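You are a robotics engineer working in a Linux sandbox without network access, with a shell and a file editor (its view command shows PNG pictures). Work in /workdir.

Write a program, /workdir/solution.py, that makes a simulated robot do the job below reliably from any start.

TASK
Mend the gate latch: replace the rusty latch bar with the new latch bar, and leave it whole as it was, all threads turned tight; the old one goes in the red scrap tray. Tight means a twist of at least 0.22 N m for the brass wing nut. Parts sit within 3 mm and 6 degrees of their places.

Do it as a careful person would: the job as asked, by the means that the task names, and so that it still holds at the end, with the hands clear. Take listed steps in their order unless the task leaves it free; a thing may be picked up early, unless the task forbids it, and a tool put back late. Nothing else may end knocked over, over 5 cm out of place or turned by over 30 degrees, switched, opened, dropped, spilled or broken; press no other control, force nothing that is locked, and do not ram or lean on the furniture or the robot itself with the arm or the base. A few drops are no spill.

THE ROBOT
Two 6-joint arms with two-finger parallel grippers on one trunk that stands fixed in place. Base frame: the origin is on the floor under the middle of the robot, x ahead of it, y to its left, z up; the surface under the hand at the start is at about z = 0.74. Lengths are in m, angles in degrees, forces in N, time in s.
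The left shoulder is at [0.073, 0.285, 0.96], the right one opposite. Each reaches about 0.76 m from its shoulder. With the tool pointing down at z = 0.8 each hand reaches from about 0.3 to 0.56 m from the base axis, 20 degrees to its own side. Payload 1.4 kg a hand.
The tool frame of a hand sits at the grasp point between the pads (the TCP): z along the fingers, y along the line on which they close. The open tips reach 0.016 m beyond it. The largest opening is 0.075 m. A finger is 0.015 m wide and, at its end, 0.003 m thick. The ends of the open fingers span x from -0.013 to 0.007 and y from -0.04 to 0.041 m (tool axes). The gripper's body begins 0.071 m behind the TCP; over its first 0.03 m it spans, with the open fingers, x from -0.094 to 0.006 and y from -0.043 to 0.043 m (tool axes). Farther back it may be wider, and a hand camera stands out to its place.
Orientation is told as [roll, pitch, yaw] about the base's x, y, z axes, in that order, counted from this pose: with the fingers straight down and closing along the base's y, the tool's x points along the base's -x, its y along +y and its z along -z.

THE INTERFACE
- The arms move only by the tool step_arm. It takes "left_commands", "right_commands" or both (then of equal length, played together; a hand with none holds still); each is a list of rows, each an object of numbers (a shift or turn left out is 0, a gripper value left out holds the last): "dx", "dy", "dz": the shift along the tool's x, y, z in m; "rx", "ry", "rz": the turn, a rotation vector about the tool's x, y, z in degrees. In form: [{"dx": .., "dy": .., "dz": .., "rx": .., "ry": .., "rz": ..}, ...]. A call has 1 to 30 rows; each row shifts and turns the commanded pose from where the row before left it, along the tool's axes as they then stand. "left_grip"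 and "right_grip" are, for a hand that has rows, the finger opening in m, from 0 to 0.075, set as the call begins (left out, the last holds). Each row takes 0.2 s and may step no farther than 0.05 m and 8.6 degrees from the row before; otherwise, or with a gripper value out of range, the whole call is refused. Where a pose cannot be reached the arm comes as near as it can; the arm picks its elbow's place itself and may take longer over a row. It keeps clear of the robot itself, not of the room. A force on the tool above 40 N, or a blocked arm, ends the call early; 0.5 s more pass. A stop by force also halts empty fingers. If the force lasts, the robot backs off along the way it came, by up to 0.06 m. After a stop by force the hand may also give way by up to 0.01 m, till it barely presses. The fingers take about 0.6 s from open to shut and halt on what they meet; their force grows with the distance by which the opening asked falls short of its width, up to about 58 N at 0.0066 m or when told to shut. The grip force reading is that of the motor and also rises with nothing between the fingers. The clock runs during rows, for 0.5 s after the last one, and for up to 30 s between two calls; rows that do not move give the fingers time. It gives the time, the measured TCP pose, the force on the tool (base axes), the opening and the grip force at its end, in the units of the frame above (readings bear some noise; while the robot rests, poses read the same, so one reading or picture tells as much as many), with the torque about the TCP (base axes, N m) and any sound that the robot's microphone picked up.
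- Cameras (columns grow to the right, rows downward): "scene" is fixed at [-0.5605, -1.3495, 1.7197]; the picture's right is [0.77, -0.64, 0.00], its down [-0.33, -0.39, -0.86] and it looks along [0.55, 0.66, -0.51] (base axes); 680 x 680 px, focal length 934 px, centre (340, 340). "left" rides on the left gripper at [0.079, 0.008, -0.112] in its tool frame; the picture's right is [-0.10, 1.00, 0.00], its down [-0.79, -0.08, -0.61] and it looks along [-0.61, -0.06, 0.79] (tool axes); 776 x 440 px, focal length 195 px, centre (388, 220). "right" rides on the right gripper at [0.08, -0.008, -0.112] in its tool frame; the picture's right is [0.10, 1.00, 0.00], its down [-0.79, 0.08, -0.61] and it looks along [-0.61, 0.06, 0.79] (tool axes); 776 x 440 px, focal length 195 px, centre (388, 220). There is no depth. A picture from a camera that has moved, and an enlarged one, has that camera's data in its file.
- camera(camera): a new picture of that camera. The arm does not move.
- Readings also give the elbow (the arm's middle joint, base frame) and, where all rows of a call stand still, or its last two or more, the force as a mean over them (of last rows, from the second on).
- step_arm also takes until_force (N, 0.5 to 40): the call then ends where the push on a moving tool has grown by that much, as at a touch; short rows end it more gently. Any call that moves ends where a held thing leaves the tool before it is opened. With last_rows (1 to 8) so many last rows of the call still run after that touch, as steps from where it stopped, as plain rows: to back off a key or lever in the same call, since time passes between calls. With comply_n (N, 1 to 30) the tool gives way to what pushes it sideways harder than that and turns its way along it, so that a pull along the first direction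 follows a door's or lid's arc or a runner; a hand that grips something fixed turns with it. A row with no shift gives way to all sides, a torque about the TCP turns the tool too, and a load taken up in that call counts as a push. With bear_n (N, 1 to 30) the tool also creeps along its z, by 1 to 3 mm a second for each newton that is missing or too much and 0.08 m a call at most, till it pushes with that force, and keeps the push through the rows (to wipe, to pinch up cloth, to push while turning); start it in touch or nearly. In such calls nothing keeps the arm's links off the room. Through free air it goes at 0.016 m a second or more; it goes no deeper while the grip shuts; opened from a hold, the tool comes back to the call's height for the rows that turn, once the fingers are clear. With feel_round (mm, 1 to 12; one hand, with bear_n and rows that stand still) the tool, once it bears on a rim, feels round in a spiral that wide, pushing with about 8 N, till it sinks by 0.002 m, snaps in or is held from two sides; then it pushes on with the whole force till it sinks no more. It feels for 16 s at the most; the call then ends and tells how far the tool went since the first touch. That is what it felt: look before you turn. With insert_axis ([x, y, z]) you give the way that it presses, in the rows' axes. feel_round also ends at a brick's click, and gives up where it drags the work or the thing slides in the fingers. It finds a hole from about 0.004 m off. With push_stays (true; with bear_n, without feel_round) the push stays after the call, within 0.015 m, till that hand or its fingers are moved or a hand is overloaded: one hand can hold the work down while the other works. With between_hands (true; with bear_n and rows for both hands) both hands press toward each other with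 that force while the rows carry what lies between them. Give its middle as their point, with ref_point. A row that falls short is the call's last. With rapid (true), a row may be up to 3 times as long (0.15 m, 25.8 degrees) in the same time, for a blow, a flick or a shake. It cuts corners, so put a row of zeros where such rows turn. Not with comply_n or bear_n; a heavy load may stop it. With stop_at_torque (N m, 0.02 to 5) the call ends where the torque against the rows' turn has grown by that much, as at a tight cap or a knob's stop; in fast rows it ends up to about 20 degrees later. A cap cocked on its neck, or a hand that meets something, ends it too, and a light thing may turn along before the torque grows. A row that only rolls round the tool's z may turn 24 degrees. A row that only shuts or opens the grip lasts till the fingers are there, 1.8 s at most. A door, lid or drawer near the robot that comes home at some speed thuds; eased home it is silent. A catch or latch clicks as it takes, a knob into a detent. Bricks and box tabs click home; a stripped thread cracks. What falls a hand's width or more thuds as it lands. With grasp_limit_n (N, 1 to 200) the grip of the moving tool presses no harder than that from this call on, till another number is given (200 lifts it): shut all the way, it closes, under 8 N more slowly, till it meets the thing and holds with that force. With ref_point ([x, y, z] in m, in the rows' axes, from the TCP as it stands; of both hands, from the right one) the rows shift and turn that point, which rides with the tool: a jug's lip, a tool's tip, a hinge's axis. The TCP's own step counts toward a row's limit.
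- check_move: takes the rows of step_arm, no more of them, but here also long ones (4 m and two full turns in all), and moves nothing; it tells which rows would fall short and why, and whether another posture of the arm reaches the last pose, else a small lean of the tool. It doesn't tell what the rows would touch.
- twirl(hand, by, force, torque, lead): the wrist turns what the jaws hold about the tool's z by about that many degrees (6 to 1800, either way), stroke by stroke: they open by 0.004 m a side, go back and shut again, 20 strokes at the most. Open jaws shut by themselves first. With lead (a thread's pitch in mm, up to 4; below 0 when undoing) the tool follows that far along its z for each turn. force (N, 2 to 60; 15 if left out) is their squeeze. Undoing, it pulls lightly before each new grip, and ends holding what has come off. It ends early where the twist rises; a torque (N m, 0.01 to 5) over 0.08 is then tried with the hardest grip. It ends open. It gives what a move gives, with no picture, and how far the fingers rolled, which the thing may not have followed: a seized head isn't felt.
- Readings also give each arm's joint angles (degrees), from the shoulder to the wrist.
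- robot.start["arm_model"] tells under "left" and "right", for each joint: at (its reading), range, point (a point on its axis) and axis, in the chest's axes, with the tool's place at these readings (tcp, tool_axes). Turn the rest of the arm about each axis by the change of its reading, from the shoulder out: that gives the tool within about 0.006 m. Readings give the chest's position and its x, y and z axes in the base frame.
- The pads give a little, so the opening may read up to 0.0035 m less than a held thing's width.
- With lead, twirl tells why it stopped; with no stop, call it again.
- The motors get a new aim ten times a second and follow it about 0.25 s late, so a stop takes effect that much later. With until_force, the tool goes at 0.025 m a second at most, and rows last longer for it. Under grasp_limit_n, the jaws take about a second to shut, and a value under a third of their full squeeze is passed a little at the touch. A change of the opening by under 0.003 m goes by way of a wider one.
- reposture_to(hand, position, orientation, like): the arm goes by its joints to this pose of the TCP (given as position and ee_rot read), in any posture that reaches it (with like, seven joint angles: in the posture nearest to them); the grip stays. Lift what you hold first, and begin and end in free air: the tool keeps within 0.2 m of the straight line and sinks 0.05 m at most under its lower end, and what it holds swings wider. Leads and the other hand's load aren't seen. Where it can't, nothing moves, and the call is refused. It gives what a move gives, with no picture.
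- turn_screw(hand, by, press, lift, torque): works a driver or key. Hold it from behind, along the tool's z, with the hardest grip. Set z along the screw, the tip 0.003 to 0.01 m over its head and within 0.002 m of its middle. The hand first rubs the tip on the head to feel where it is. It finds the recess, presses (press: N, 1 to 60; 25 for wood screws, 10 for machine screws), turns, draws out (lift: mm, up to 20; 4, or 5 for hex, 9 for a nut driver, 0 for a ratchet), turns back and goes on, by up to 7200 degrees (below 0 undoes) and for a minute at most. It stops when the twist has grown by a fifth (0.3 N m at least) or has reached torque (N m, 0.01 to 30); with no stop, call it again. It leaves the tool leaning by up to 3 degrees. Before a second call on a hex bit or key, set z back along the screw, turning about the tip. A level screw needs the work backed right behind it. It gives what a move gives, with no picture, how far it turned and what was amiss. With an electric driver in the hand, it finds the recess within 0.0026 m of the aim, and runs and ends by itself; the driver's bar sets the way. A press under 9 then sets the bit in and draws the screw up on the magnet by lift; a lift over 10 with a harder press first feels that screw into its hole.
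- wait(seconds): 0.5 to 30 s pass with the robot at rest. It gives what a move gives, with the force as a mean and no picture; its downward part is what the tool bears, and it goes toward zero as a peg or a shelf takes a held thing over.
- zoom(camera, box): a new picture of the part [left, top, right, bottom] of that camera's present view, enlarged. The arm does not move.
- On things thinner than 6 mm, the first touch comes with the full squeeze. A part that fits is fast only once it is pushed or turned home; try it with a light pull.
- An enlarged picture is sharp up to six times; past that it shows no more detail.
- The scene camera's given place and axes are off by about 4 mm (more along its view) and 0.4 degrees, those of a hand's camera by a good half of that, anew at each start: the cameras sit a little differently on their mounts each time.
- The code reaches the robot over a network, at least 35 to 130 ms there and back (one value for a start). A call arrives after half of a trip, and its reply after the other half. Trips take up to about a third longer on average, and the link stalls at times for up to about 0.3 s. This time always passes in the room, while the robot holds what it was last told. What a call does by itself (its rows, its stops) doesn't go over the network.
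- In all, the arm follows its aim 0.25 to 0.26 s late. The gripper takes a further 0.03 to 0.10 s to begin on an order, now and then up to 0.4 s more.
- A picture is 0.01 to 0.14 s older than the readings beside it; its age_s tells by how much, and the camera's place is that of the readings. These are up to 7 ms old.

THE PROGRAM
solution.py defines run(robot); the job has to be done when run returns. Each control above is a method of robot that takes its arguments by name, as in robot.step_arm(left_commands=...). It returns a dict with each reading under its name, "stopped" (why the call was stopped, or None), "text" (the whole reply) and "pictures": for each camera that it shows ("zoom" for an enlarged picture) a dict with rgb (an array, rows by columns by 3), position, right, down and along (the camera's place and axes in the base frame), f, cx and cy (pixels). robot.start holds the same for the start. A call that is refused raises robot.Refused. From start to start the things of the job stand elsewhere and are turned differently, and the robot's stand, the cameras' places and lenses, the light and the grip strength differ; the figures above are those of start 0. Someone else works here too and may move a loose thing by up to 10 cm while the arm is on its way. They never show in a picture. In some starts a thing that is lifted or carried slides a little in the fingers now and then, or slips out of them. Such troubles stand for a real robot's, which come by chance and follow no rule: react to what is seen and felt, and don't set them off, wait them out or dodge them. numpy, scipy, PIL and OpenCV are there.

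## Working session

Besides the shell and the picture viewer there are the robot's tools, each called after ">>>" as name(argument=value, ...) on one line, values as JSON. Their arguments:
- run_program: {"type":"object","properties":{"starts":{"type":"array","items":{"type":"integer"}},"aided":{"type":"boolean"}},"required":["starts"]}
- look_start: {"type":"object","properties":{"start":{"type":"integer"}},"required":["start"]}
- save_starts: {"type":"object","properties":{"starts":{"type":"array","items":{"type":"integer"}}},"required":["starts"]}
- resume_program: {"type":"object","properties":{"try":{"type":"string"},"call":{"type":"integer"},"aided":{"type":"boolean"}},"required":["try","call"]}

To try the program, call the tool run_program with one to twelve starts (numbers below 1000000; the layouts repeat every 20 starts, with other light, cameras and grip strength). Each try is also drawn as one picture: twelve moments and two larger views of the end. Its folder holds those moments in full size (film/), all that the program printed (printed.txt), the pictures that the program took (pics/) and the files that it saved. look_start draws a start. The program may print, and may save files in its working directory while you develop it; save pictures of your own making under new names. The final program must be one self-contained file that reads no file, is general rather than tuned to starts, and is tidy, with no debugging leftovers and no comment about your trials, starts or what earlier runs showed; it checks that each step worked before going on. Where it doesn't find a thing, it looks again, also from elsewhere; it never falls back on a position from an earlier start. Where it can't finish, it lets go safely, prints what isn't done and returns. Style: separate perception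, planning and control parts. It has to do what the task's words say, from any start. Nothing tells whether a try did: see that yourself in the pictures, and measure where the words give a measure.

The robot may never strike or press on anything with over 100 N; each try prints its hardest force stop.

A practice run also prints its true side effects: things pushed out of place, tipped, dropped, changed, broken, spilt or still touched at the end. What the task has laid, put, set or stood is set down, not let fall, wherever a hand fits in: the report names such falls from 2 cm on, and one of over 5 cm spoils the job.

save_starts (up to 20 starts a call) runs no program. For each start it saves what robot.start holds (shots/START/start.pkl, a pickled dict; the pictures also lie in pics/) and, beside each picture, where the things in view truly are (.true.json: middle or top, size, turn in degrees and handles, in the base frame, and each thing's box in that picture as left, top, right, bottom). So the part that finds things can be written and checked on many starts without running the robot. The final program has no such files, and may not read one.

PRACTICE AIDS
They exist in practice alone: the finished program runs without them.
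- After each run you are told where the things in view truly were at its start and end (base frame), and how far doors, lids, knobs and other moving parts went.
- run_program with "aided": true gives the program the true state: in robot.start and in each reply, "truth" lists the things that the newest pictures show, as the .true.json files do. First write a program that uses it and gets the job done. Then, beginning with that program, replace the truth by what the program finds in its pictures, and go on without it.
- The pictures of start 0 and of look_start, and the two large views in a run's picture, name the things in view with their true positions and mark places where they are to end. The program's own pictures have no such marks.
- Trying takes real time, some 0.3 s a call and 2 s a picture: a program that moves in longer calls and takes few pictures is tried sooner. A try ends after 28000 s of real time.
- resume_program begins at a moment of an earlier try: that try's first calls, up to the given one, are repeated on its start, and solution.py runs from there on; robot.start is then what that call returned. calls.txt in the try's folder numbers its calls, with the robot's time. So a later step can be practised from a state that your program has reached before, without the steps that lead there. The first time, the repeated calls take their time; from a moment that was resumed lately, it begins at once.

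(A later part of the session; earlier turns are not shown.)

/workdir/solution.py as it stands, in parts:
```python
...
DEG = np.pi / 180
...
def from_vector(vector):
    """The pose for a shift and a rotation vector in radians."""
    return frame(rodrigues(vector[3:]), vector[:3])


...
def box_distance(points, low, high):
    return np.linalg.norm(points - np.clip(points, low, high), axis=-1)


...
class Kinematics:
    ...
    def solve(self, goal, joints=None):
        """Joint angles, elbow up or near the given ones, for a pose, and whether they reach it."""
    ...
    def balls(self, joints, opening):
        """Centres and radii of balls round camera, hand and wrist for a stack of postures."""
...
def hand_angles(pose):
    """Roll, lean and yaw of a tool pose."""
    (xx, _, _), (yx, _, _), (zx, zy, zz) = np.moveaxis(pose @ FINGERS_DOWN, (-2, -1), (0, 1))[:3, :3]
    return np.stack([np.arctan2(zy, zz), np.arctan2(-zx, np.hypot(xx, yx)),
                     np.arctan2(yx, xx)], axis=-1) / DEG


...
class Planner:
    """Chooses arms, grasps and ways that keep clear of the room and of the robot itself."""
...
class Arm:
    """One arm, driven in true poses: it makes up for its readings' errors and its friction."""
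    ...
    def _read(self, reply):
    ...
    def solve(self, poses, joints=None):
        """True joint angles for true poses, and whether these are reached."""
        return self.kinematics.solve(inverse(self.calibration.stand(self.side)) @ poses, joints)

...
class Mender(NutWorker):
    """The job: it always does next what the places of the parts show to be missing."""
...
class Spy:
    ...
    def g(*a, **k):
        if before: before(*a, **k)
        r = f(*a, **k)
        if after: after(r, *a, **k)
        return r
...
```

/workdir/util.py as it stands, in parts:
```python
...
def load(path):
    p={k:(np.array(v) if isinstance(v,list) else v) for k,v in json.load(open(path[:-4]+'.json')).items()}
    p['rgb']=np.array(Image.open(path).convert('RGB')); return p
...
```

```bash
cd /workdir && cat src/i_job.py; cat dev.py; cat sn.py; cat tr.sh go.sh mk.sh
```

```text
class NutWorker(Worker):
    """Undoing and tightening wing nuts, stroke by stroke."""

    FREE_HEIGHT = TABLE + STUD_TOP - 3 * MM
    TWIST = 0.38
    TWIST_AT_A_SLIP = 0.27
    TWIST_PER_DEGREE = 0.021
    MOST_TURNS = 10

    def __init__(self, robot):
        super().__init__(robot)
        self.tight = set()

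    def plan_turning(self, nut):
        plan = self.planner.turning(nut)
        if not plan:
            raise Trouble(f"no arm has room to turn the {nut.name}")
        return plan

    def regrip(self, nut, plan, undoing):
        """The grasp on a nut that leaves the longest stroke, and the hand's yaw for it."""
        wings = yaw_of(self.scene.from_seat(nut))
        if undoing:
            yaw = plan.low + (wings + 90 - plan.low) % plan.period
        else:
            yaw = plan.high - (plan.high - wings - 90) % plan.period
        return nut_grasp(yaw - wings, plan.lean), yaw

    def swing(self, nut, plan, yaws, heights, grip=None):
        """Turn the hand round a nut's stud between two yaws and two heights over the seat."""
        steps = np.linspace(*np.transpose([yaws, heights]), int(abs(yaws[1] - yaws[0]) / 15) + 2)
        plan.arm.follow([raised(self.scene.seat(nut), height) @ nut_grasp(yaw, plan.lean).pose
                         for yaw, height in steps[1:]], grip)

    def stroke(self, nut, plan, start, end, press=0.0):
        """Turn the gripped nut along its thread."""
        rise, height = PITCH * (end - start) / 360, self.scene.from_seat(nut)[2, 3] - press
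        width = plan.arm.opening
        self.swing(nut, plan, (start, end), (height, height + rise))
        nut.pose = nut.pose @ planar(0, 0, rise, end - start)
        if abs(plan.arm.opening - width) > 2 * MM:
            raise Trouble(f"the fingers have slipped off the {nut.name}")

    def centre_on_stud(self, nut, height):
        nut.pose = self.scene.seat(nut) @ planar(0, 0, height, yaw_of(self.scene.from_seat(nut)))

    def measure_on_stud(self, arm, nut):
        """Measure a nut on its stud and return its height over the seat."""
        scene, view = self.scene, self.look(arm)
        expected = scene.from_seat(nut)[2, 3]
        if not scene.measure(view, nut, spread(0.7, 1, 1.5, 8)):
            raise Trouble(f"the {nut.name} is not as it was left")
        self.centre_on_stud(nut, (expected + scene.from_seat(nut)[2, 3]) / 2)
        return scene.from_seat(nut)[2, 3]

    def grip_on_stud(self, nut, plan, undoing):
        """Come down on a nut that is on its stud and grip it. Returns the hand's yaw."""
        grasp, yaw = self.regrip(nut, plan, undoing)
        before = yaw_of(nut.pose)
        if not self.hover(plan.arm, nut, grasp, Planner.ROUND_THE_WINGS):
            raise Trouble(f"the {nut.name} has moved")
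        self.close_in(plan.arm, nut, grasp)
        self.centre_on_stud(nut, self.scene.from_seat(nut)[2, 3])
        return yaw + wrap(yaw_of(nut.pose) - before)

    def grip_anew(self, nut, plan, yaw, undoing):
        """Open, swing back and grip the nut again. Returns the hand's yaw."""
        arm, height = plan.arm, self.scene.from_seat(nut)[2, 3]
        self.swing(nut, plan, (yaw, yaw), (height, height), Planner.ROUND_THE_WINGS)
        grasp, start = self.regrip(nut, plan, undoing)
        self.swing(nut, plan, (yaw, start), (height, height))
        before = yaw_of(nut.pose)
        self.measure_on_stud(arm, nut)
        change = wrap(yaw_of(nut.pose) - before)
        if abs(change) > 2:
            arm.move([nut.pose @ grasp.pose])
        arm.settle(nut.pose @ grasp.pose, 1.5 * MM, tries=2)
        self.shut(arm, nut, grasp)
        return start + change

    def comes_off(self, arm, nut):
        """Pull lightly on a gripped nut near the top of its stud. If it follows, keep it."""
        aim, before, resting = arm.aim, arm.pose[2, 3], nut.pose
        arm.take_on(nut)
        arm.follow([raised(aim, before - aim[2, 3] + lift * MM) for lift in (2.5, 5)])
        if arm.pose[2, 3] - before > 2.8 * MM:
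            return True
        arm.follow([aim])
        arm.give_up()
        nut.pose = resting
        return False

    def unscrew(self, nut):
        """Undo a nut and lay it aside."""
        plan = self.plan_turning(nut)
        arm, yaw = plan.arm, self.grip_on_stud(nut, plan, undoing=True)
        self.tight.discard(nut)
        for _ in range(self.MOST_TURNS * 360 // plan.period):
            self.stroke(nut, plan, yaw, plan.high)
            if nut.pose[2, 3] > self.FREE_HEIGHT and self.comes_off(arm, nut):
                self.lift(arm)
                return self.put(arm, self.planner.free_spots(nut))
            yaw = self.grip_anew(nut, plan, plan.high, undoing=True)
        raise Trouble(f"the {nut.name} does not come off")

    def fetch(self, nut, plan):
        """Pick a nut up in a grasp that serves for turning it."""
        def on_its_stud(_):
            return [(self.scene.seat(nut) @ planar(0, 0, 12 * MM, plan.high - yaw), 0.0) for yaw in yaws]

        yaws = range(0, 360, 90)
        self.grab(nut, on_its_stud, [plan.arm], [nut_grasp(yaw, plan.lean) for yaw in yaws])
        self.lift(plan.arm)

    def start_thread(self, nut, plan):
        """Turn the held nut onto its stud, pressing lightly, till it holds against a pull."""
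        arm, scene, span = plan.arm, self.scene, plan.high - plan.low - 4
        for _ in range(3):
            yaw = plan.low + span - hand_angles(arm.hold.pose)[2]
            self.thread_on(arm, 0.5 * MM, yaw)
            height = scene.from_seat(nut)[2, 3]
            way = [self.over_seat(arm, height - 3 * MM - PITCH * angle / 360, yaw - angle)
                   for angle in np.linspace(0, span, int(span / 8) + 2)]
            self.need_room(arm, way)
            arm.follow(way)
            if not self.comes_off(arm, nut):
                return self.centre_on_stud(nut, height - PITCH * span / 360)
        raise Trouble(f"the {nut.name} does not catch its thread")

    def turn_home(self, nut, plan, yaw, drags):
        """One stroke, in short steps once the nut is nearly down. Tells whether it got tight.

        drags collects what the wrist reads while the nut runs free."""
        twists = [0.26]
        while yaw > plan.low + 1:
            free_run = (self.scene.from_seat(nut)[2, 3] - 1.4 * MM) / PITCH * 360
            angle = max(free_run, (self.TWIST + 0.08 - max(twists[-1], 0.0)) / self.TWIST_PER_DEGREE)
            start, yaw = yaw, max(plan.low, yaw - angle)
            self.stroke(nut, plan, start, yaw, press=1 * MM)
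            if free_run > 270:
                drags.append(plan.arm.torque[2])
                continue
            twists.append(plan.arm.torque[2] - max(0.05, np.median(drags)))
            if twists[-1] > self.TWIST or min(twists[-3:]) > self.TWIST_AT_A_SLIP:
                return True
        return False

    def screw_tight(self, nut):
        """Put a nut on and turn it till the twist is well over what counts as tight."""
        plan, drags = self.plan_turning(nut), [0.1]
        arm, yaw = plan.arm, None
        if self.scene.on_stud(nut):
            yaw = self.grip_on_stud(nut, plan, undoing=False)
            self.comes_off(arm, nut)
        else:
            self.fetch(nut, plan)
        if arm.held:
            self.start_thread(nut, plan)
            yaw = self.grip_anew(nut, plan, plan.low, undoing=False)
        for _ in range(self.MOST_TURNS * 360 // plan.period):
            if self.turn_home(nut, plan, yaw, drags):
                self.tight.add(nut)
                self.let_go(arm, Planner.ROUND_THE_WINGS)
                if self.measure_on_stud(arm, nut) > 2 * MM:
                    self.unscrew(nut)
                return
            yaw = self.grip_anew(nut, plan, plan.low, undoing=False)
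        raise Trouble(f"the {nut.name} does not get tight")


class Mender(NutWorker):
    """The job: it always does next what the places of the parts show to be missing."""

    ATTEMPTS = 7
    SEARCHES = 3
    SURVEY_VIEWS = ((0, 0.92, 1.0), (60, 0.87, 0.6), (-60, 0.87, 0.8), (0, 0.95, 1.0))

    def __init__(self, robot):
        super().__init__(robot)
        self.surveyed, self.unchecked = False, set()

    def survey(self, board):
        """Let each arm learn its errors from several views of the board, and look round."""
        scene = self.scene
        for side, thing, end in (("left", scene.tray, -0.12), ("right", scene.new_bar, 0.1)):
            arm, sightings = self.arms[side], 0
            for yaw, height, share in self.SURVEY_VIEWS:
                self.overlook(apply(board.pose, (end * share, 0, 0)), [arm], yaw, height)
                views = (scene.picture(arm, wide) for wide in (False, True))
                sightings += any(scene.align(arm, view) for view in views)
            if sightings < 3:
                raise Trouble(f"the {side} camera does not make out the latch board")
            view = self.look(arm, wide=True)
            if scene.leaflet.pose is not None:
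                scene.seek(view, scene.leaflet, scene.leaflet.pose, 0.04, Scene.SURE)
            if scene.seek(view, thing, arm.pose, 0.4) < Scene.SURE:
                self.lost.add(thing)
        self.surveyed = True

    def set_upright(self, part):
        self.move_part(part, self.planner.righting_spots)

    def lay_aside(self, part):
        self.move_part(part, self.planner.free_spots)

    def scrap(self, bar):
        """Lay the bar in the tray, which is looked for before the bar is taken and on arrival."""
        scene, spots = self.scene, self.planner.tray_spots
        self.find(scene.tray)
        if scene.in_tray(bar):
            return
        arm = self.grab(bar, spots).arm
        self.lift(arm)
        self.bring(arm, spots(bar), 45 * MM)
        self.check_hold(arm)
        if not scene.seek(self.look(arm, wide=True), scene.tray, scene.tray.pose, 0.15, 0.6):
            raise Trouble("the scrap tray is not where it was")
        self.bring(arm, spots(bar), 40 * MM)
        self.put(arm, spots(bar))

    def fit(self, part):
        """Lay a part over its studs and down on its seat, or straighten it there."""
        def seats(_):
            return [(scene.seat(part) @ turn(z=yaw), 2.0 * bool(yaw))
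                    for yaw in range(0, 360, part.kind.symmetry)]

        scene, symmetry = self.scene, part.kind.symmetry
        plan = self.grab(part, seats)
        arm, yaw = plan.arm, yaw_of(inverse(scene.seat(part)) @ plan.target)
        part.pose = part.pose @ turn(z=-symmetry * round(yaw / symmetry))
        arm.take_on(part)
        astray = apart(part.pose, scene.seat(part), part.kind.solid.extremes)
        if astray > 0.025 or not scene.on_stud(part):
            self.lift(arm)
            self.thread_on(arm, 3 * MM)
        for height in np.arange(1.5 * MM, max(scene.from_seat(part)[2, 3], 2 * MM), 7 * MM)[::-1]:
            if not self.work_down(arm, height, 3 * MM):
                raise Trouble(f"the {part.name} sticks on its stud")
        self.press_down(arm, self.over_seat(arm, 0.0))
        self.let_go(arm)
        self.unchecked |= {part, scene.new_bar}
        if not scene.measure(self.look(arm), part):
            raise Trouble(f"the {part.name} does not lie where it was put")

    def fasten(self, nut):
        self.unchecked |= {nut, self.scene.new_bar, self.scene.rosette, self.scene.strap}
        self.screw_tight(nut)

    def inspect(self, part):
        """Measure a fitted part once more."""
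        arm = self.overlook(part.middle, height=0.865)
        self.unchecked.discard(part)
        if not self.scene.measure(self.look(arm), part, spread(1, 0.5, 0.7, 3)):
            raise Trouble(f"the {part.name} is not as it was left")

    def steps(self):
        """What is still to be done, in its order."""
        scene = self.scene
        fittings = [scene.new_bar, scene.rosette, scene.strap]
        yield from ((self.find, thing) for thing in [scene.board, scene.tray] + scene.parts
                    if thing in self.lost)
        if not self.surveyed:
            yield self.survey, scene.board
        scrapped = scene.in_tray(scene.rusty_bar)
        yield from ((self.set_upright, part) for part in scene.parts[scrapped:]
                    if tilt_of(part.pose) > 45)
        if not scrapped:
            for part in scene.nuts + [scene.strap, scene.rosette]:
                if part.kind is NUT and scene.on_stud(part):
                    yield self.unscrew, part
                if not self.planner.lies_aside(part):
                    yield self.lay_aside, part
            yield self.scrap, scene.rusty_bar
        if not self.tight:
            yield from ((self.fit, part) for part in fittings if not scene.seated(part))
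            if scene.new_bar in self.unchecked:
                yield self.inspect, scene.new_bar
        yield from ((self.fasten, nut) for nut in scene.nuts if nut not in self.tight)
        yield from ((self.inspect, part) for part in fittings if part in self.unchecked)

    def shortcomings(self):
        scene = self.scene
        if not self.surveyed or scene.tray.pose is None or scene.new_bar.pose is None:
            return ["the job is not begun"]
        return (["the rusty bar is not in the scrap tray"] * (not scene.in_tray(scene.rusty_bar))
                + [f"the {part.name} is not in its place" for part in scene.parts[1:]
                   if part in self.lost or not scene.seated(part)]
                + [f"the {nut.name} is not tight" for nut in scene.nuts if nut not in self.tight])

    def attempt(self, action, thing):
        """Do one step. If it fails, free the hands and have its thing looked for again."""
        try:
            action(thing)
        except Trouble as trouble:
            print(f"Setback: {trouble}.")
            self.recover()
            self.lost.add(thing)

    def mend(self):
        for arm in self.arms.values():
            self.scene.calibrate_mount(arm)
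        attempts = collections.Counter()
        while step := next(self.steps(), None):
            action, thing = step
            attempts[step] += 1
            if attempts[step] > (self.SEARCHES if action == self.find else self.ATTEMPTS):
                break
            self.attempt(action, thing)
            if thing not in self.lost:
                attempts[self.find, thing] = 0
        for arm in self.arms.values():
            with contextlib.suppress(Trouble):
                self.rest(arm)
        missing = self.shortcomings()
        print(f"Not done: {'; '.join(missing)}." if missing else "The gate latch is mended.")


def run(robot):
    Mender(robot).mend()
import pickle as _pk, time as _time, traceback as _tb
np.set_printoptions(suppress=True, linewidth=170, precision=1)
U = np.array([1e3] * 3 + [1 / DEG] * 3)
_local = __import__('os').path.exists('mk.sh')
_out = open('/tmp/trace.txt' if _local else 'trace.txt', 'w')
class Spy:
    me = None
    def __init__(s, robot):
        s.r, s.start, s.Refused, s.log, s.n, s.clock, s.pics = robot, robot.start, robot.Refused, [], 0, 0, 0
        Spy.me = s; s.last = robot.start; s.notes = []; s.snaps = []
    def __getattr__(s, name):
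        def call(**kw):
            o = getattr(s.r, name)(**kw); s.n += 1; s.last = o; s.pics += name in ('zoom', 'camera')
            s.clock = o.get('clock', s.clock)
            s.log.append((name, kw, {k: v for k, v in o.items() if k != 'pictures'}))
            if name in ('step_arm', 'twirl', 'wait'):
                ex = [l for l in o['text'].split('\n') if l and not l.startswith(('left_', 'right_', 'chest', 'clock', 'left joints', 'right joints'))]
                if ex: say('!!', ex); s.notes.append(f'[{s.n}] !!' + ex[0][:50])
            return o
        return call
def say(*a):
    s = Spy.me
    print(f'[{s.n} {s.clock:.0f}s]' if s else '', *a, file=_out, flush=True)
def note(*a):
    say(*a)
    if Spy.me: Spy.me.notes.append(f'[{Spy.me.n}] ' + ' '.join(map(str, a)))
def hook(cls, name, after=None, before=None):
    f = getattr(cls, name)
    def g(*a, **k):
        if before: before(*a, **k)
        r = f(*a, **k)
        if after: after(r, *a, **k)
        return r
    setattr(cls, name, g)
TN = {'rusty bar': 'rusty latch bar', 'new bar': 'new latch bar', 'rosette': 'iron rosette', 'strap': 'guide strap', 'scrap tray': 'red scrap tray', 'leaflet': 'gate latch leaflet', 'latch board': 'latch board'}
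def terr(sc, th):
    T = Spy.me.last.get('truth') if Spy.me else None
    if not T or th.pose is None: return ''
    c = th.middle
    ts = [t for t in T if t['name'] == TN.get(th.name, 'brass wing nut') and 'centre' in t]
    if not ts: return ''
    t = min(ts, key=lambda t: np.linalg.norm(c - t['centre']))
    return f"err{(c - t['centre']) * 1e3} yaw{wrap(yaw_of(th.pose) - t.get('yaw', 0), 90):.1f} tilt{t.get('tilt')}"
def rel(sc, th):
    if th.pose is None: return None
    p = sc.from_seat(th) if th.seat is not None else th.pose
    return np.r_[p[:3, 3] * 1e3, tilt_of(p), yaw_of(p)]
_last = []
hook(Scene, '_judge', lambda r, *a, **k: _last.append((round(r.support, 2), r.count)))
def _snap(tag):
    def f(sc, view, th, *a, **k):
        s = Spy.me
        if s: s.snaps.append(dict(tag=tag, n=s.n, pic=s.pics, name=th.name, pose=view.pose, blinds=[b[1] for b in view.blinds], white=view.white, things={t.name: t.pose for t in sc.parts + [sc.board, sc.tray, sc.leaflet]}, args=a, truth=s.last.get('truth')))
    return f
def _m(tag):
    def f(r, sc, view, th, *a, **k):
        say(' ', tag, th.name, round(r, 2) if tag == 'seek' else r, sorted(_last)[::-1][:3], rel(sc, th), terr(sc, th)); _last.clear()
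        if Spy.me and Spy.me.snaps: Spy.me.snaps[-1].update(ok=r, after=th.pose)
    return f
for _n in ('measure', 'seek'): hook(Scene, _n, _m(_n), _snap(_n))
_upd = []
hook(Calibration, 'update', lambda r, c, p, fit, *a, **k: _upd.append(f'{fit.support:.2f}/{fit.count}/{r}'))
def _al(r, sc, arm, view):
    say('  align', arm.side, r, _upd, rel(sc, sc.board), terr(sc, sc.board)); _upd.clear()
hook(Scene, 'align', _al)
hook(Arm, '_send', lambda r, a, poses, grip=None, **k: say('   arm', a.side[0], len(poses), 'at', np.r_[a.pose[:3, 3] * 1e3, hand_angles(a.pose)], 'off', difference(a.pose, a.aim) * U, f'o{a.opening * 1e3:.1f}', 'F', a.force, f'T{a.torque[2]:.2f}'))
for _n in ('recover', 'start_thread', 'grab', 'put', 'thread_on', 'press_down', 'let_go', 'lift', 'bring'):
    hook(Mender, _n, before=lambda s, *a, _n=_n, **k: say('--', _n, *[getattr(x, 'name', getattr(x, 'side', '')) for x in a]))
hook(Mender, 'attempt', before=lambda s, a, t: say('==', a.__name__, t.name))
hook(Mender, 'comes_off', lambda r, *a: say('  comes_off', r))
hook(Planner, 'turning', lambda r, *a, **k: say('  turning', *((r.arm.side, r.lean, r.period, f'{r.low:.0f} {r.high:.0f} c{r.cost:.1f}') if r else [None])))
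hook(Planner, 'transfer', lambda r, s, part, *a, **k: say('  transfer', *((r.arm.side, hand_angles(part.pose @ r.grasp.pose), hand_angles(r.target @ r.grasp.pose), f'c{r.cost:.1f}') if r else [None])))
hook(Trouble, '__init__', before=lambda s, *a: say('TROUBLE', *a))
def go(m):
    m.mend()
def run(robot):
    spy = Spy(robot); t0 = _time.process_time()
    if not _local: _pk.dump(robot.start, open('start.pkl', 'wb'))
    try:
        go(Mender(spy))
    except Exception:
        print(_tb.format_exc()[-700:])
    if not _local:
        _pk.dump(spy.log, open('log.pkl', 'wb')); _pk.dump(spy.snaps, open('snaps.pkl', 'wb'))
    print(' '.join(spy.notes)[-300:]); print(f'calls {spy.n} pics {spy.pics} clock {spy.clock} cpu {_time.process_time() - t0:.0f}')
import glob,pickle,sys,time
from solution import *
from util import load,stack,hs
np.set_printoptions(suppress=True, linewidth=200, precision=1)
def snaps(run):
    d=glob.glob('runs/'+run)[0]; pics=[p for p in sorted(glob.glob(d+'/pics/*.png'),key=lambda p:int(p.split('/')[-1].split('_')[0])) if '/000_' not in p]
    L=pickle.load(open(d+'/snaps.pkl','rb'))
    for s in L: s['file']=pics[s['pic']-1]
    return L
_st=pickle.load(open('shots/0/start.pkl','rb'))
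def restore(s):
    class R: start=_st
    sc=Scene(R); T={t.name:t for t in sc.parts+[sc.board,sc.tray,sc.leaflet]}
    for n,p in s['things'].items(): T[n].pose=p
    v=View(load(s['file']),s['white']); v.pose=s['pose']; v.blinds=list(zip([FINGERS[-1],FINGERS[1],PALM],s['blinds'],[.8*MM,.8*MM,0]))
    return sc,v,T[s['name']]
def draw(v,items,box=None,k=1):
    im=cv2.resize((255*(v.rgb/255)**.75).astype(np.uint8),None,fx=k,fy=k,interpolation=cv2.INTER_CUBIC); tc=inverse(v.pose); 
    for (so,p),c in zip(items,[(0,255,0),(255,0,255),(0,255,255),(255,255,0)]*9):
        q=apply(tc@p,so.points[so.visible_edges(inverse(tc@p)[:3,3])]); px=(v.project(q)+.5)*k
        for u,w in px[v.shows(q)].astype(int): cv2.circle(im,(int(u),int(w)),1 if k>1 else 0,c,-1)
    if box is not None:
        c=((v.project(apply(tc,box[0]))+.5)*k).astype(int); r=box[1]*k; im=np.pad(im,((r,r),(r,r),(0,0))); c=np.clip(c,0,np.array(im.shape[1::-1])-2*r); im=im[c[1]:c[1]+2*r,c[0]:c[0]+2*r]
    return im
def picat(run,n):
    d='runs/'+run; log=pickle.load(open(d+'/log.pkl','rb')); k=sum(l[0] in('zoom','camera') for l in log[:n])
    return [p for p in sorted(glob.glob(d+'/pics/*.png'),key=lambda p:int(p.split('/')[-1].split('_')[0])) if '/000_' not in p][k-1]
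def troubles(run,what=''):
    return [int(l.split()[0][1:]) for l in open(f'runs/{run}/trace.txt') if 'TROUBLE' in l and what in l]
def grid(ims,cols,w=520,out='/workdir/pics/m.png'):
    ims=[cv2.resize(i,(w,int(w*i.shape[0]/i.shape[1])),interpolation=cv2.INTER_AREA) for i in ims]; stack([hs(ims[i:i+cols]) for i in range(0,len(ims),cols)],out)
from util import truth
def trueboard(s):
    import json
    T=truth(s); c=np.array(T['latch board']['centre']); d=np.array(T['guide strap']['centre'])-T['iron rosette']['centre']
    return planar(c[0],c[1],TABLE,np.degrees(np.arctan2(d[1],d[0])))
# tr.sh RUN_START FROM TO [grep-v]
awk -v a=$2 -v b=$3 '{n=substr($1,2)+0} n>=a && n<=b' runs/$1/trace.txt | grep -vE "${4:-^$}" | tr -s ' ' | sed 's/\[ /[/g; s/ \]/]/g'
# build with extras and smoke-test that very build
cd /workdir; sh mk.sh "$@" && python3 mock.py 0 && python3 t24.py 30 010_start25 && python3 t36.py 010_start30
cd /workdir; (for f in src/*.py "$@"; do cat $f; echo; echo; done) > solution.py; python3 -c "import solution"
```

```bash
cd /workdir && sh tr.sh 012_start52 358 384 | cut -c1-260; cat runs/012_start52/printed.txt | head -30
```

```text
[358 511s] align right True ['0.92/200/True'] [248.4 -139.7 740. 0. -63.5] err[-2.6 0.3 0.] yaw0.5 tilt0
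[358 511s] measure far wing nut True [(0.96, 113)] [-129.4 14.1 -14.5 0.5 -29.9] err[-3.7 0.3 -0.] yaw0.6 tilt0
[358 511s] -- press_down right 
[359 513s] arm r 5 at [256. -50.3 787.4 0.5 0.2 -3.2] off [0.3 0.9 2.7 0.2 0. -0.2] o34.4 F [1. -0.9 4.2] T0.06
[359 513s] -- let_go right
[360 514s] arm r 1 at [255.5 -50.6 788.4 0.3 0.3 -3.6] off [-0.4 -0.3 1. -0.1 0.1 -0.3] o34.4 F [1.1 -0.6 -0.9] T0.05
[361 514s] arm r 1 at [255.1 -50.5 788.6 0.4 0.5 -3.5] off [-0.9 -0.2 1.2 -0.1 0.3 -0.2] o46.4 F [-2. -0.6 -1.4] T-0.02
[362 516s] arm r 4 at [256.1 -49.8 818.8 0.4 0.5 -3.5] off [0.1 0.5 -0.7 -0.1 0.3 -0.3] o46.4 F [0.7 -0.4 -1.1] T0.00
[363 516s] align right True ['0.90/260/True'] [248.4 -139.8 740. 0. -63.5] err[-2.6 0.2 0.] yaw0.5 tilt0
[363 516s] measure far wing nut True [(0.94, 128)] [-129.9 14.5 -26.1 0.7 -30.3] err[-3.9 0.8 0.3] yaw1.3 tilt0
[363 516s] == lay_aside strap
[363 516s] -- grab strap 
[363 516s] transfer right [0. -8. 26.5] [0. -8. 26.5] c0.4
[364 518s] arm r 7 at [269.6 -189.3 836.9 -0. -8. 26.2] off [-0.6 1. 0.9 -0. -0. -0.4] o32.8 F [2.2 1.3 -0.1] T-0.03
[365 518s] align right True ['0.95/299/True'] [248.4 -139.8 740. 0. -63.5] err[-2.6 0.2 0.] yaw0.5 tilt0
[365 518s] measure strap True [(0.89, 131)] [0. 0.1 0.5 0. 0.] err[-1.9 -0. 0.5] yaw0.5 tilt0
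[366 520s] arm r 5 at [268.7 -191.1 803.5 -0.2 -7.8 26.3] off [-1.6 -0.7 -1. -0.3 0.1 -0.3] o32.8 F [-0.3 1.1 1.3] T-0.04
[367 520s] align right True ['0.94/285/True'] [248.3 -139.8 740. 0. -63.5] err[-2.7 0.2 0.] yaw0.5 tilt0
[367 520s] measure strap True [(0.93, 129)] [0. 0. 0.6 0.3 -0.1] err[-2. -0.1 0.6] yaw0.4 tilt0
[368 521s] arm r 1 at [270.9 -190.3 805.1 0.2 -7.9 26.5] off [0.7 0.2 0.5 -0.1 -0.1 0.1] o32.8 F [2.8 1. -0.9] T-0.04
[369 522s] arm r 1 at [271.2 -190.4 805.1 0.2 -8. 26.5] off [1. 0.2 0.5 -0.1 -0.2 0.1] o16.8 F [-0.3 0. 0.] T-0.02
[369 522s] -- lift right
[370 523s] arm r 3 at [270.2 -191. 819.1 0.2 -8.1 26.5] off [0.1 -0.5 0. 0. -0.2 0.] o16.8 F [0. 0.4 -3.3] T0.02
[371 525s] arm r 3 at [269.3 -191.6 833.8 0.2 -7.9 26.4] off [-0.9 -1.1 0.3 -0.1 -0.1 0.] o16.8 F [1. 0.1 -2.9] T0.00
[372 525s] align right True ['0.95/285/True'] [248.4 -139.9 740. 0. -63.5] err[-2.6 0.1 0.] yaw0.5 tilt0
[372 525s] measure strap True [(0.95, 119)] [0.2 -2.5 29.4 0.3 -0.1] err[-1.2 0.6 0.4] yaw0.4 tilt0
[372 525s] -- put right 
[372 525s] -- bring right 
[372 525s] transfer right [0.3 -7.8 26.5] [0. -7.9 26.6] c0.3
[373 528s] arm r 11 at [308.9 -272.9 798.2 -0.3 -7.5 26.5] off [-2.5 -1.2 -0. -0.4 0.3 -0.2] o16.8 F [0. 0.4 -0.1] T-0.04
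[374 528s] align right True ['0.86/301/True'] [248.3 -139.9 740. 0. -63.5] err[-2.7 0.1 0.] yaw0.5 tilt0
[374 528s] measure strap True [(0.96, 118)] [91. -2.7 -6.2 0.7 -0.2] err[-1. 1.2 -0.2] yaw0.3 tilt1
[374 528s] -- press_down right 
[375 530s] arm r 5 at [308.5 -273.2 786.2 0.2 -7.9 26.6] off [-2.8 -1.4 2.8 -0.1 -0. 0.1] o16.8 F [-1.7 -0.4 4.4] T-0.04
[375 530s] -- let_go right
[376 530s] arm r 1 at [308.6 -273.4 786.8 0.2 -7.9 26.6] off [0.1 -0.3 0.7 0. 0. -0.] o16.8 F [4. 1.4 -2.] T-0.07
[377 531s] arm r 1 at [307.9 -273.7 787.4 0.2 -8. 26.6] off [-0.6 -0.5 1.2 -0. -0.1 -0.] o28.8 F [1.4 0.8 -0.2] T-0.03
[378 533s] arm r 4 at [307.2 -274. 818.7 0.2 -8. 26.6] off [-1.3 -0.8 0.5 -0. -0.1 -0.] o28.8 F [-0.2 -0.2 -2.5] T0.00
[379 533s] align right True ['0.86/359/True'] [248.3 -139.9 740. 0. -63.5] err[-2.7 0.1 0.] yaw0.5 tilt0
[379 533s] measure strap True [(0.96, 181)] [91.2 -3.1 -18. 0. 0.1] err[-0.3 0.8 -0.] yaw0.6 tilt0
[379 533s] == lay_aside rosette
[379 533s] -- grab rosette 
[379 533s] transfer right [0. 16. 49.] [0. 16. 49.] c10.2
[380 536s] arm r 11 at [195.6 -24.1 835.8 0.4 15.7 49.1] off [1.8 2.5 -0.2 0.5 0.1 0.1] o47.2 F [-0.6 -0.9 1.2] T0.01
[381 536s] align right True ['0.95/180/True'] [248.3 -140. 740. 0. -63.5] err[-2.7 0. 0.] yaw0.5 tilt0
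[381 536s] measure rosette True [(0.85, 141)] [-0.3 -0.1 -0.1 0.9 -0.] err[-3.6 0.2 -0.1] yaw0.4 tilt0
[382 538s] !! ["right hand out of reach, approached as far as the arm can: row 4 (row 4: the arm would meet the robot's body; short by 0.006 m and 0.0 degrees)"]
[382 538s] TROUBLE the right arm fell short: out of reach
[382 538s] -- recover
[382 538s] -- let_go right
[383 538s] !! ["right hand out of reach, approached as far as the arm can: row 1 (row 1: the arm would meet the robot's body; short by 0.005 m and 1.0 degrees)"]
[383 538s] TROUBLE the right arm fell short: out of reach
[383 538s] == find rosette
[384 540s] arm r 7 at [265.5 -28.6 895.2 -0.4 -0.1 0.9] off [-1.9 -0.8 -4.8 -0.4 -0.1 0.9] o75.2 F [1.4 2.3 -1.2] T0.00
Setback: the right arm fell short: out of reach.
Setback: the right arm fell short: out of reach.
Setback: the right arm fell short: out of reach.
Setback: the right arm fell short: out of reach.
Setback: the right arm fell short: out of reach.
Setback: the right arm fell short: out of reach.
Setback: the right arm fell short: out of reach.
Setback: the right arm fell short: out of reach.
Not done: the rusty bar is not in the scrap tray; the new bar is not in its place; the rosette is not in its place; the strap is not in its place; the pivot wing nut is not in its place; the near wing nut is not in its place; the far wing nut is not in its place; the pivot wing nut is not tight; the near wing nut is not tight; the far wing nut is not tight.
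 the  [392] !!right hand out of reach, approached as far as the  [398] !!right hand out of reach, approached as far as the  [404] !!right hand out of reach, approached as far as the  [410] !!right hand out of reach, approached as far as the  [416] !!right hand out of reach, approached as far as the 
calls 422 pics 90 clock 594.8 cpu 45
```

```bash
cd /workdir && cat t35.py; cat t34.py; cat t16.py; cat mock.py | head -150
```

```text
from t34 import *
import inspect,textwrap,solution as S
src=textwrap.dedent(inspect.getsource(Planner.room)).replace('return np.clip(room, -2, 1)','return [s.min() for s in shares]').replace('def room','def parts')
exec(src,S.__dict__)
m=world(10); sc=m.scene; pl=m.planner; nut=sc.nuts[1]; seat=sc.seat(nut)
for side in m.arms:
  for lean in (16,20,24,28,32,36,40):
    for lo in (-48,):
        poses=np.array([raised(seat@nut_grasp(y-yaw_of(seat),lean).pose,h) for y in np.linspace(lo,lo+96,25) for h in (0,.012)])
        print(side,lean,np.array(S.parts(pl,m.arms[side],poses,.046,nut)),pl.shading(m.arms[side],poses).max().round(1))
import sys,pickle
from solution import *
from util import truth
np.set_printoptions(suppress=True, linewidth=200, precision=1)
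def world(s):
    class R: start=pickle.load(open(f'shots/{s}/start.pkl','rb'))
    m=Mender(R); sc=m.scene; T=truth(s)
    P=lambda n,dx=0,dy=0:planar(*T[n]['centre'][:2],TABLE,T[n]['yaw']+dy)@shift(dx)
    sc.board.pose=P('latch board'); sc.leaflet.pose=P('gate latch leaflet'); sc.tray.pose=P('red scrap tray',0,90)
    for p in sc.parts: p.pose=sc.seat(p)
    sc.new_bar.pose=P('new latch bar',-.115); return m
if __name__=='__main__':
  for s in map(int,sys.argv[1:]):
    m=world(s); sc=m.scene; pl=m.planner
    for nut in sc.nuts:
        p=pl.turning(nut); seat=sc.seat(nut); yaws=np.linspace(p.low,p.high,7); poses=np.array([seat@nut_grasp(y,p.lean).pose for y in yaws])
        if p.cost>1.2: print(s,nut.name[:4],seat[:2,3]*1e3,p.arm.side,p.lean,p.period,round(p.low+yaw_of(seat)),f'c{p.cost:.1f}','room',round(pl.room(p.arm,poses,.046,nut).min(),2),pl.shading(p.arm,poses))
import pickle,time,sys
from solution import *
from util import truth
np.set_printoptions(suppress=True, linewidth=200, precision=0)
def setup(s):
    st=pickle.load(open(f'shots/{s%20}/start.pkl','rb')); T=truth(s)
    class R: start=st
    m=Mender(R); sc=m.scene
    P=lambda n,dx=0,dy=0:planar(*T[n]['centre'][:2],TABLE,T[n]['yaw']+dy)@shift(dx)
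    sc.board.pose=P('latch board'); sc.leaflet.pose=P('gate latch leaflet'); sc.tray.pose=P('red scrap tray',0,90)
    for p in sc.parts: p.pose=sc.seat(p)
    sc.new_bar.pose=P('new latch bar',-.115); return m
def plan(m):
    sc=m.scene; pl=m.planner
    def tr(p,tg,arms=None,gr=None):
        t=pl.transfer(p,tg,arms,gr)
        if not t: raise Trouble(p.name)
        pl.active=t.arm; g=t.grasp.pose; a,b=hand_angles(p.pose@g),hand_angles(t.target@g)
        if p.kind is NUT: print(f'>{(inverse(sc.board.pose)@t.target)[:2,3]*1e3}c{t.cost:.1f}',end=' ')
        else:
            w,r=pl.route(t.arm,p.pose@g,t.target@g,t.grasp.width,p,inverse(g))
            print(f'|{p.name[:3]} {t.arm.side[0]}{a[1]:.0f} y{a[2]:.0f}>{b[2]:.0f} c{t.cost:.1f}'+(f' r{r:.1f}' if r<.8 else '')+('*' if len(w)>2 else ''),end='')
        p.pose=t.target
    try:
        for n in sc.nuts:
            t=pl.turning(n); pl.active=t.arm; print(f'|{t.arm.side[0]}{t.lean} /{t.period} c{t.cost:.1f}',end=''); n.pose=raised(n.pose,.02); t.arm.held=n
            tr(n,pl.free_spots(n),[t.arm],[nut_grasp(t.high,t.lean)]); t.arm.held=None
        for p in(sc.strap,sc.rosette): tr(p,pl.free_spots(p))
        tr(sc.rusty_bar,pl.tray_spots(sc.rusty_bar)); tr(sc.new_bar,[(sc.seat(sc.new_bar),0)])
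    except Trouble as e: print('FAIL',e,end='')
if __name__=='__main__':
  for s in map(int,sys.argv[1:]):
    t0=time.time(); print(s,end=''); plan(setup(s)); print(f' {time.time()-t0:.0f}s')
# kinematic mock of robot and perception: tests the job logic only. usage: mock.py SEED... (env SLIP=prob per row, MOVE=1)
import os,sys,pickle,time,io
from solution import *
import solution as S
from util import truth
SLIP=float(os.environ.get('SLIP',0)); MOVE=int(os.environ.get('MOVE',0)); NSLIP=int(os.environ.get('NSLIP',1))
class W:
    class Refused(Exception): pass
    def __init__(w,seed):
        w.rng=np.random.default_rng(seed); s=seed%20; w.start=pickle.load(open(f'shots/{s}/start.pkl','rb')); T=truth(s)
        w.m=Mender(w); w.sc=sc=w.m.scene; w.T={t.name:t for t in sc.parts+[sc.board,sc.tray,sc.leaflet]}
        P=lambda n,dx=0,dy=0:planar(*T[n]['centre'][:2],TABLE,T[n]['yaw']+dy)@shift(dx)
        sc.board.pose=P('latch board'); sc.leaflet.pose=P('gate latch leaflet'); sc.tray.pose=P('red scrap tray',0,90)
        for p in sc.parts: p.pose=sc.seat(p)
        sc.new_bar.pose=P('new latch bar',-.115)
        w.h={n:0.0 for n in sc.nuts}; w.clock=0; w.ev=[]; w.slips=0; w.moved=False; w.worst=(1,)
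        w.A={k:dict(cmd=a.read_pose,q=a.joints,pose=a.read_pose,o=.075,held=None,ih=None,T=0,k=a.kinematics) for k,a in w.m.arms.items()}
    def floor(w,p,pose):
        """how far the part has to be raised"""
        sc=w.sc; pts=apply(pose,p.kind.solid.points); need=(sc.ground(pts)-pts[:,2]).max()
        loc=inverse(sc.seat(p))@pose; H=np.array(p.kind.holes)*MM; holes=apply(loc,H); gap=np.linalg.norm((holes[:,None]-H)[...,:2],axis=2).min(1).max()
        top=STUD_TOP-p.seat[2,3]; was=apply(sc.from_seat(p),H)[:,2].max()<top-.5*MM and gap<6*MM
        if gap<10*MM and tilt_of(pose)<30:
            fits=was or gap<(2*MM if p.kind is NUT else 1*MM)
            need=max(need,((8*MM if p.kind is NUT else 0) if fits else top)-holes[:,2].min())
        return need
    def land(w,p):
        pose=p.pose; fall=-w.floor(p,pose)
        if fall>.02: w.ev.append(f'fall {p.name} {fall*1e3:.0f}')
        roll=0
        if tilt_of(pose)>45 or fall>.02: roll=p.kind.rests[w.rng.integers(len(p.kind.rests)) if fall>.02 else 1][0]
        if tilt_of(pose)>45 and fall<=.02: new=pose
        else:
          for i in range(200):
            yaw=np.arctan2(pose[1,0],pose[0,0])/DEG; j=(fall>.02)*(1+i/5)
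            new=planar(*(pose[:2,3]+j*w.rng.normal(size=2)*.012),pose[2,3],yaw+j*w.rng.normal()*(60 if p.kind is NUT else 8))@turn(x=roll)
            if not j or w.sc.clearance(p,raised(new,w.floor(p,new)+MM))>0: break
        p.pose=raised(new,w.floor(p,new))
        if w.sc.on_stud(p): p.pose[:2,3]=w.sc.seat(p)[:2,3]
    def step_arm(w,rapid=False,**kw):
        side=[k for k in kw if k.endswith('commands')][0].split('_')[0]; A=w.A[side]; sc=w.sc; text=''; stopped=None; rows=kw[side+'_commands']; g=kw.get(side+'_grip')
        assert 1<=len(rows)<=30
        if g is not None:
            assert 0<=g<=.075
            if A['held'] and g>A['o']+MM:
                p=A['held']; A['held']=None
                if w.h.get(p) is None: w.land(p)
            if not A['held']:
                old,A['o']=A['o'],g
                for p in sc.parts:
                    q=apply(inverse(A['pose'])@p.pose,p.kind.solid.points); q=q[(q[:,0]>-8*MM)&(q[:,0]<6*MM)&(q[:,2]<16*MM)&(q[:,2]>-.03)&(abs(q[:,1])<old/2+MM)]
                    if len(q) and np.ptp(q[:,1])>g:
                        A['held']=p; A['o']=np.ptp(q[:,1])-1.5*MM; A['ih']=shift(y=-(q[:,1].max()+q[:,1].min())/2*(not sc.on_stud(p)))@inverse(A['pose'])@p.pose
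        for r in rows:
            v=np.array([r.get(k,0) for k in Arm.ROW]); lim=3 if rapid else 1
            if np.linalg.norm(v[:3])>.05*lim or np.linalg.norm(v[3:])>8.6*lim: raise w.Refused('row too long')
            A['cmd']=A['cmd']@from_vector(v*[1,1,1,DEG,DEG,DEG]); k=A['k']; qc,ok=k.solve(A['cmd'],A['q']); p=A['held']; w.clock+=.2
            lo,hi=k.limits.copy(); lo[2]=0
            if not ok or (qc<lo).any() or (qc>hi).any(): text='out of reach'; A['cmd']=A['pose']; break
            if p:
                dq=p.kind.weight*k.forward(qc)[1][:,2]/Arm.STIFFNESS
                for share in (1,.75,.5,.25,0):
                    if w.floor(p,k.chain(np.clip(A['q'],qc-share*dq-Arm.FRICTION,qc-share*dq+Arm.FRICTION))[0]@A['ih'])<=0: break
                qc=qc-share*dq
            q=np.clip(A['q'],qc-Arm.FRICTION,qc+Arm.FRICTION); pose=k.chain(q)[0]; A['T']=0
            if p:
                d=wrap(yaw_of(pose@A['ih'])-yaw_of(p.pose))
                if w.h.get(p) is None:
                    need=w.floor(p,pose@A['ih']); pose=raised(pose,max(0,need))
                    if (need>0 or share<1) and np.linalg.norm((pose-A['pose'])[:2,3])<.006: pose[:2,3]=A['pose'][:2,3]
                    p.pose=pose@A['ih']
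                    if need>.015: w.ev.append(f'press {p.name} {need*1e3:.0f}')
                    if p.kind is NUT and need>0 and d<-3 and sc.on_stud(p): w.h[p]=8*MM
                    if need<-.004 and w.rng.random()<SLIP*3: A['ih']=turn(y=w.rng.normal()*3)@shift(z=abs(w.rng.normal())*MM)@A['ih']
                    if need<-.004 and w.slips<NSLIP and w.rng.random()<SLIP:
                        w.slips+=1; A['held']=None; A['o']=0; w.land(p); w.ev.append(f'slip {p.name} tilt{tilt_of(p.pose):.0f}'); text='the held thing left the tool'
                else:
                    w.h[p]=max(w.h[p]+PITCH*d/360,-PITCH*40/360); A['T']=.06*(d<0)+max(0,-w.h[p])/PITCH*360*.021
                    p.pose=sc.seat(p)@planar(0,0,w.h[p],yaw_of(sc.from_seat(p))+d); pose=shift(*(p.pose-pose@A['ih'])[:3,3])@pose
                    if w.h[p]>8.3*MM: w.h[p]=None
                q,_=k.solve(pose,q)
            A['q'],A['pose']=q,pose
            if text: stopped=text; A['cmd']=pose; break
            w.trail.append((pose,A['o']))
        if w.trail:
            near=min(sc.parts,key=lambda t:np.linalg.norm(t.middle-A['pose'][:3,3]))
            rm=S.Planner.room(w.m.planner,w.m.arms[side],[t[0] for t in w.trail],A['o'],A['held'] or near,None).min(); w.trail.clear()
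            w.worst=min(w.worst,(round(float(rm),2),round(w.clock)))
        w.clock+=.6; o=dict(text=text,stopped=stopped,clock=w.clock)
        for s,B in w.A.items():
            o.update({s+'_position':B['pose'][:3,3],s+'_ee_rot':hand_angles(B['pose']),s+'_joint angles':np.insert(B['q'],2,0)/DEG,s+'_opening':B['o'],s+'_wrist_force':np.zeros(3),s+'_ft_torque':[0,0,B['T']]})
        for t in [sc.new_bar]:
            if MOVE and not w.moved and not A['held'] and np.linalg.norm(A['pose'][:3,3]-t.middle)<.13:
                w.moved=True
                for i in range(99):
                    a=w.rng.random()*6.3; new=shift(*(w.rng.uniform(.04,.1)*np.array([np.cos(a),np.sin(a),0])))@t.pose; pts=apply(new,t.kind.solid.extremes)
                    if sc.clearance(t,new)>.02 and pts[:,0].min()>sc.tray.pose[0,3]-.16 and LEAFLET.solid.distance(apply(inverse(sc.leaflet.pose),pts)).min()>.02 and pts[:,0].max()<sc.leaflet.pose[0,3]+.05: t.pose=new; w.ev.append('moved'); break
        return o
    trail=[]
class V: pass
def sees(v,t):
    p=apply(inverse(v.pose),t.middle); return p[2]>0 and abs(p[0]/p[2])<(1.9 if v.wide else .9) and (-1.1 if v.wide else -.85)<p[1]/p[2]<(1.1 if v.wide else .17)
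def picture(sc,arm,wide=False):
    v=V(); v.pose=sc.calibration.camera(arm); v.wide=wide; w.clock+=1; w.pics+=1; return v
def near(th,guess):
    t=w.T[th.name].pose
    return t if guess is None else min((t@turn(z=a) for a in range(0,360,th.kind.symmetry)),key=lambda p:apart(p,guess,th.kind.solid.extremes))
def measure(sc,v,th,sigma=spread(3,1.5,1.5,4),guesses=None):
    for guess in guesses or [th.pose]:
        t=near(th,guess); ok=sees(v,w.T[th.name]) and np.all(abs(to_vector(inverse(guess)@t))<2*sigma+spread(2,2,2,2))
        if ok: th.pose=t; break
    return ok
def seek(sc,v,th,nr,radius,least=.7):
    ok=(sees(v,w.T[th.name]) or th is sc.leaflet) and np.linalg.norm((w.T[th.name].middle-nr[:3,3])[:2])<radius and least<=.95
    if ok: th.pose=near(th,th.pose)
    return .95*ok
def align(sc,arm,v):
    sc.calibration.state[3:]=0; sc.calibration.reset_board(w.sc.board.pose); sc._follow_board([]); return sees(v,w.sc.board) or True
Scene.picture,Scene.measure,Scene.seek,Scene.align,Scene.calibrate_mount=picture,measure,seek,align,lambda s,a:None
S.search=lambda *a:[w.sc.board.pose]
if hasattr(S,'hook'):
    for n in('measure','seek'): S.hook(Scene,n,S._m(n))
import signal
def _to(*a): raise TimeoutError
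signal.signal(signal.SIGALRM,_to)
for seed in map(int,sys.argv[1:]):
    signal.alarm(int(os.environ.get('TO',100)))
    seed+=int(os.environ.get('ADD',0)); t0=time.time(); w=W(seed); w.pics=0; out=io.StringIO()
    try:
        with contextlib.redirect_stdout(out): Mender(S.Spy(w) if hasattr(S,'Spy') else w).mend()
    except Exception:
        import traceback; print([f.name for f in traceback.extract_tb(sys.exc_info()[2]) if f.name!='g'],repr(sys.exc_info()[1]))
    sc=w.sc; good=sc.in_tray(sc.rusty_bar) and all(sc.seated(p) for p in sc.parts[1:]) and all((h or 1)<-PITCH*11/360 for h in w.h.values())
    L=[l.replace('Setback: ','')[:60] for l in out.getvalue().split('\n') if l and 'mended' not in l]
    print(seed,'OK' if good else 'FAIL',f'{w.clock:.0f}s p{w.pics} cpu{time.time()-t0:.0f}',w.worst,w.ev[:6],dict(collections.Counter(L)),flush=True)
```

```bash
cd /workdir && cat > t37.py <<'EOF'
import pickle,sys
from solution import *
np.set_printoptions(suppress=True, linewidth=200, precision=1)
run=sys.argv[1]; d='runs/'+run
log=pickle.load(open(d+'/log.pkl','rb')); st=pickle.load(open(d+'/start.pkl','rb'))
class R: start=st
m=Mender(R)
cmd={s:a.read_pose for s,a in m.arms.items()}
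worst=[]
for n,(name,kw,o) in enumerate(log,1):
    if name!='step_arm': continue
    side=[k for k in kw if k.endswith('commands')][0].split('_')[0]; a=m.arms[side]
    q=a.joints; op=kw.get(side+'_grip',a.opening); out=[]
    for r in kw[side+'_commands']:
        cmd[side]=cmd[side]@from_vector(np.array([r[k] for k in Arm.ROW])*[1,1,1,DEG,DEG,DEG])
        q,_=a.kinematics.solve(cmd[side],q)
        c,rad=a.kinematics.balls(q[None],max(op,a.opening)); g=(box_distance(c,*Planner.GUARDED_SHELF)-rad)[0]*1e3
        out.append((np.r_[cmd[side][:3,3]*1e3,hand_angles(cmd[side])],g.argmin(),g.min().round(1),c[0,g.argmin()]*1e3))
    a._read(o)
    bad='out of reach' in o['text']
    if bad or o['stopped']: cmd[side]=a.read_pose
    if bad and len(sys.argv)>2:
        print(n,[l for l in o['text'].split('\n') if 'reach' in l][0][60:])
        for x in out: print('   ',*x)
        c,rad=a.kinematics.balls(a.joints[None],a.opening); g=(box_distance(c,*Planner.GUARDED_SHELF)-rad)[0]*1e3
        print('   read',np.r_[a.read_pose[:3,3]*1e3,hand_angles(a.read_pose)],g.argmin(),g.min().round(1))
    if not bad: worst.append((min(x[2] for x in out),n,int(min(out,key=lambda x:x[2])[1])))
print(run,[(float(a),b,c) for a,b,c in sorted(worst)[:6]])
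EOF
python3 t37.py 012_start52 v | head -24; for s in 49 50 56 45; do python3 t37.py 012_start$s; done; python3 t37.py 012_start52 | tail -1
```

```text
24 ow 9 (row 9: the arm would meet the robot's body; short by 0.005 m and 1.0 degrees)
    [ 297.8 -225.5  951.2   -0.3   -1.3    2.6] 9 176.3 [ 290.4 -185.3  934.8]
    [ 283.2 -198.4  934.8    0.2    2.1    5.6] 9 153.6 [ 272.8 -158.5  919.1]
    [ 270.4 -172.   921.4    0.4    5.1    9. ] 9 133.8 [ 256.8 -133.   906.3]
    [ 261.1 -143.7  910.2    0.9    7.4   12.6] 9 118.4 [ 244.4 -105.5  895.7]
    [ 247.9 -117.2  896.7    1.2   10.3   16.1] 9 98.9 [228.2 -80.3 882.8]
    [233.6 -91.8 883.6   1.3  13.6  19.6] 9 79.1 [211.  -56.4 870.3]
    [219.9 -66.  870.3   1.5  16.7  23.2] 9 61.1 [194.5 -32.3 857.7]
    [206.5 -40.3 856.9   1.7  19.7  26.7] 9 45.0 [178.6  -8.4 844.9]
    [193.1 -14.8 843.4   1.9  22.6  30.3] 9 29.1 [162.7  15.  832.2]
    [193.1 -14.8 843.4   1.9  22.6  30.3] 9 29.1 [162.7  15.  832.2]
   read [196.  -19.9 847.4   1.9  21.2  29.9] 9 39.6
382 ow 4 (row 4: the arm would meet the robot's body; short by 0.006 m and 0.0 degrees)
    [193.4 -10.9 829.5   1.7  14.1  52.5] 10 30.4 [164.   11.6 852.2]
    [194.9  -8.6 825.2   1.3  14.   52.4] 10 31.8 [165.4  13.9 847.7]
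    [192.5 -12.5 816.1   1.1  14.8  52.4] 10 29.6 [163.2  10.3 838.5]
    [192.4 -12.3 808.7   1.1  14.8  52.4] 10 29.4 [163.   10.5 831.2]
    [192.3 -12.2 801.3   1.1  14.8  52.4] 11 27.8 [160.8  24.6 859.6]
   read [195.9  -8.9 819.5   1.7  14.3  51.7] 10 33.3
383 ow 1 (row 1: the arm would meet the robot's body; short by 0.005 m and 1.0 degrees)
    [194.   -9.4 815.    1.8  14.6  52.6] 10 31.2 [164.8  13.1 837.8]
   read [195.9  -9.  819.5   1.7  14.3  51.7] 10 33.3
386 ow 6 (row 6: the arm would meet the robot's body; short by 0.012 m and 6.0 degrees)
    [273.3 -17.1 909.2   2.6  -2.2   2.3] 9 138.8 [266.2  23.9 894.9]
012_start49 [(36.4, 584, 13), (36.7, 669, 13), (37.1, 586, 13), (37.5, 656, 13), (37.9, 510, 9), (38.1, 643, 13)]
012_start50 [(30.0, 215, 14), (30.0, 216, 14), (30.5, 188, 14), (30.5, 189, 14), (30.6, 177, 14), (30.6, 178, 14)]
012_start56 [(33.1, 442, 11), (35.7, 440, 10), (36.0, 383, 9), (36.0, 444, 11), (36.5, 497, 0), (38.4, 446, 11)]
012_start45 [(32.9, 106, 0), (36.1, 514, 0), (36.6, 354, 0), (39.2, 819, 0), (40.0, 516, 0), (40.0, 517, 0)]
012_start52 [(25.3, 384, 10), (29.6, 380, 10), (30.3, 30, 9), (33.1, 37, 9), (33.4, 43, 9), (33.4, 49, 9)]
```

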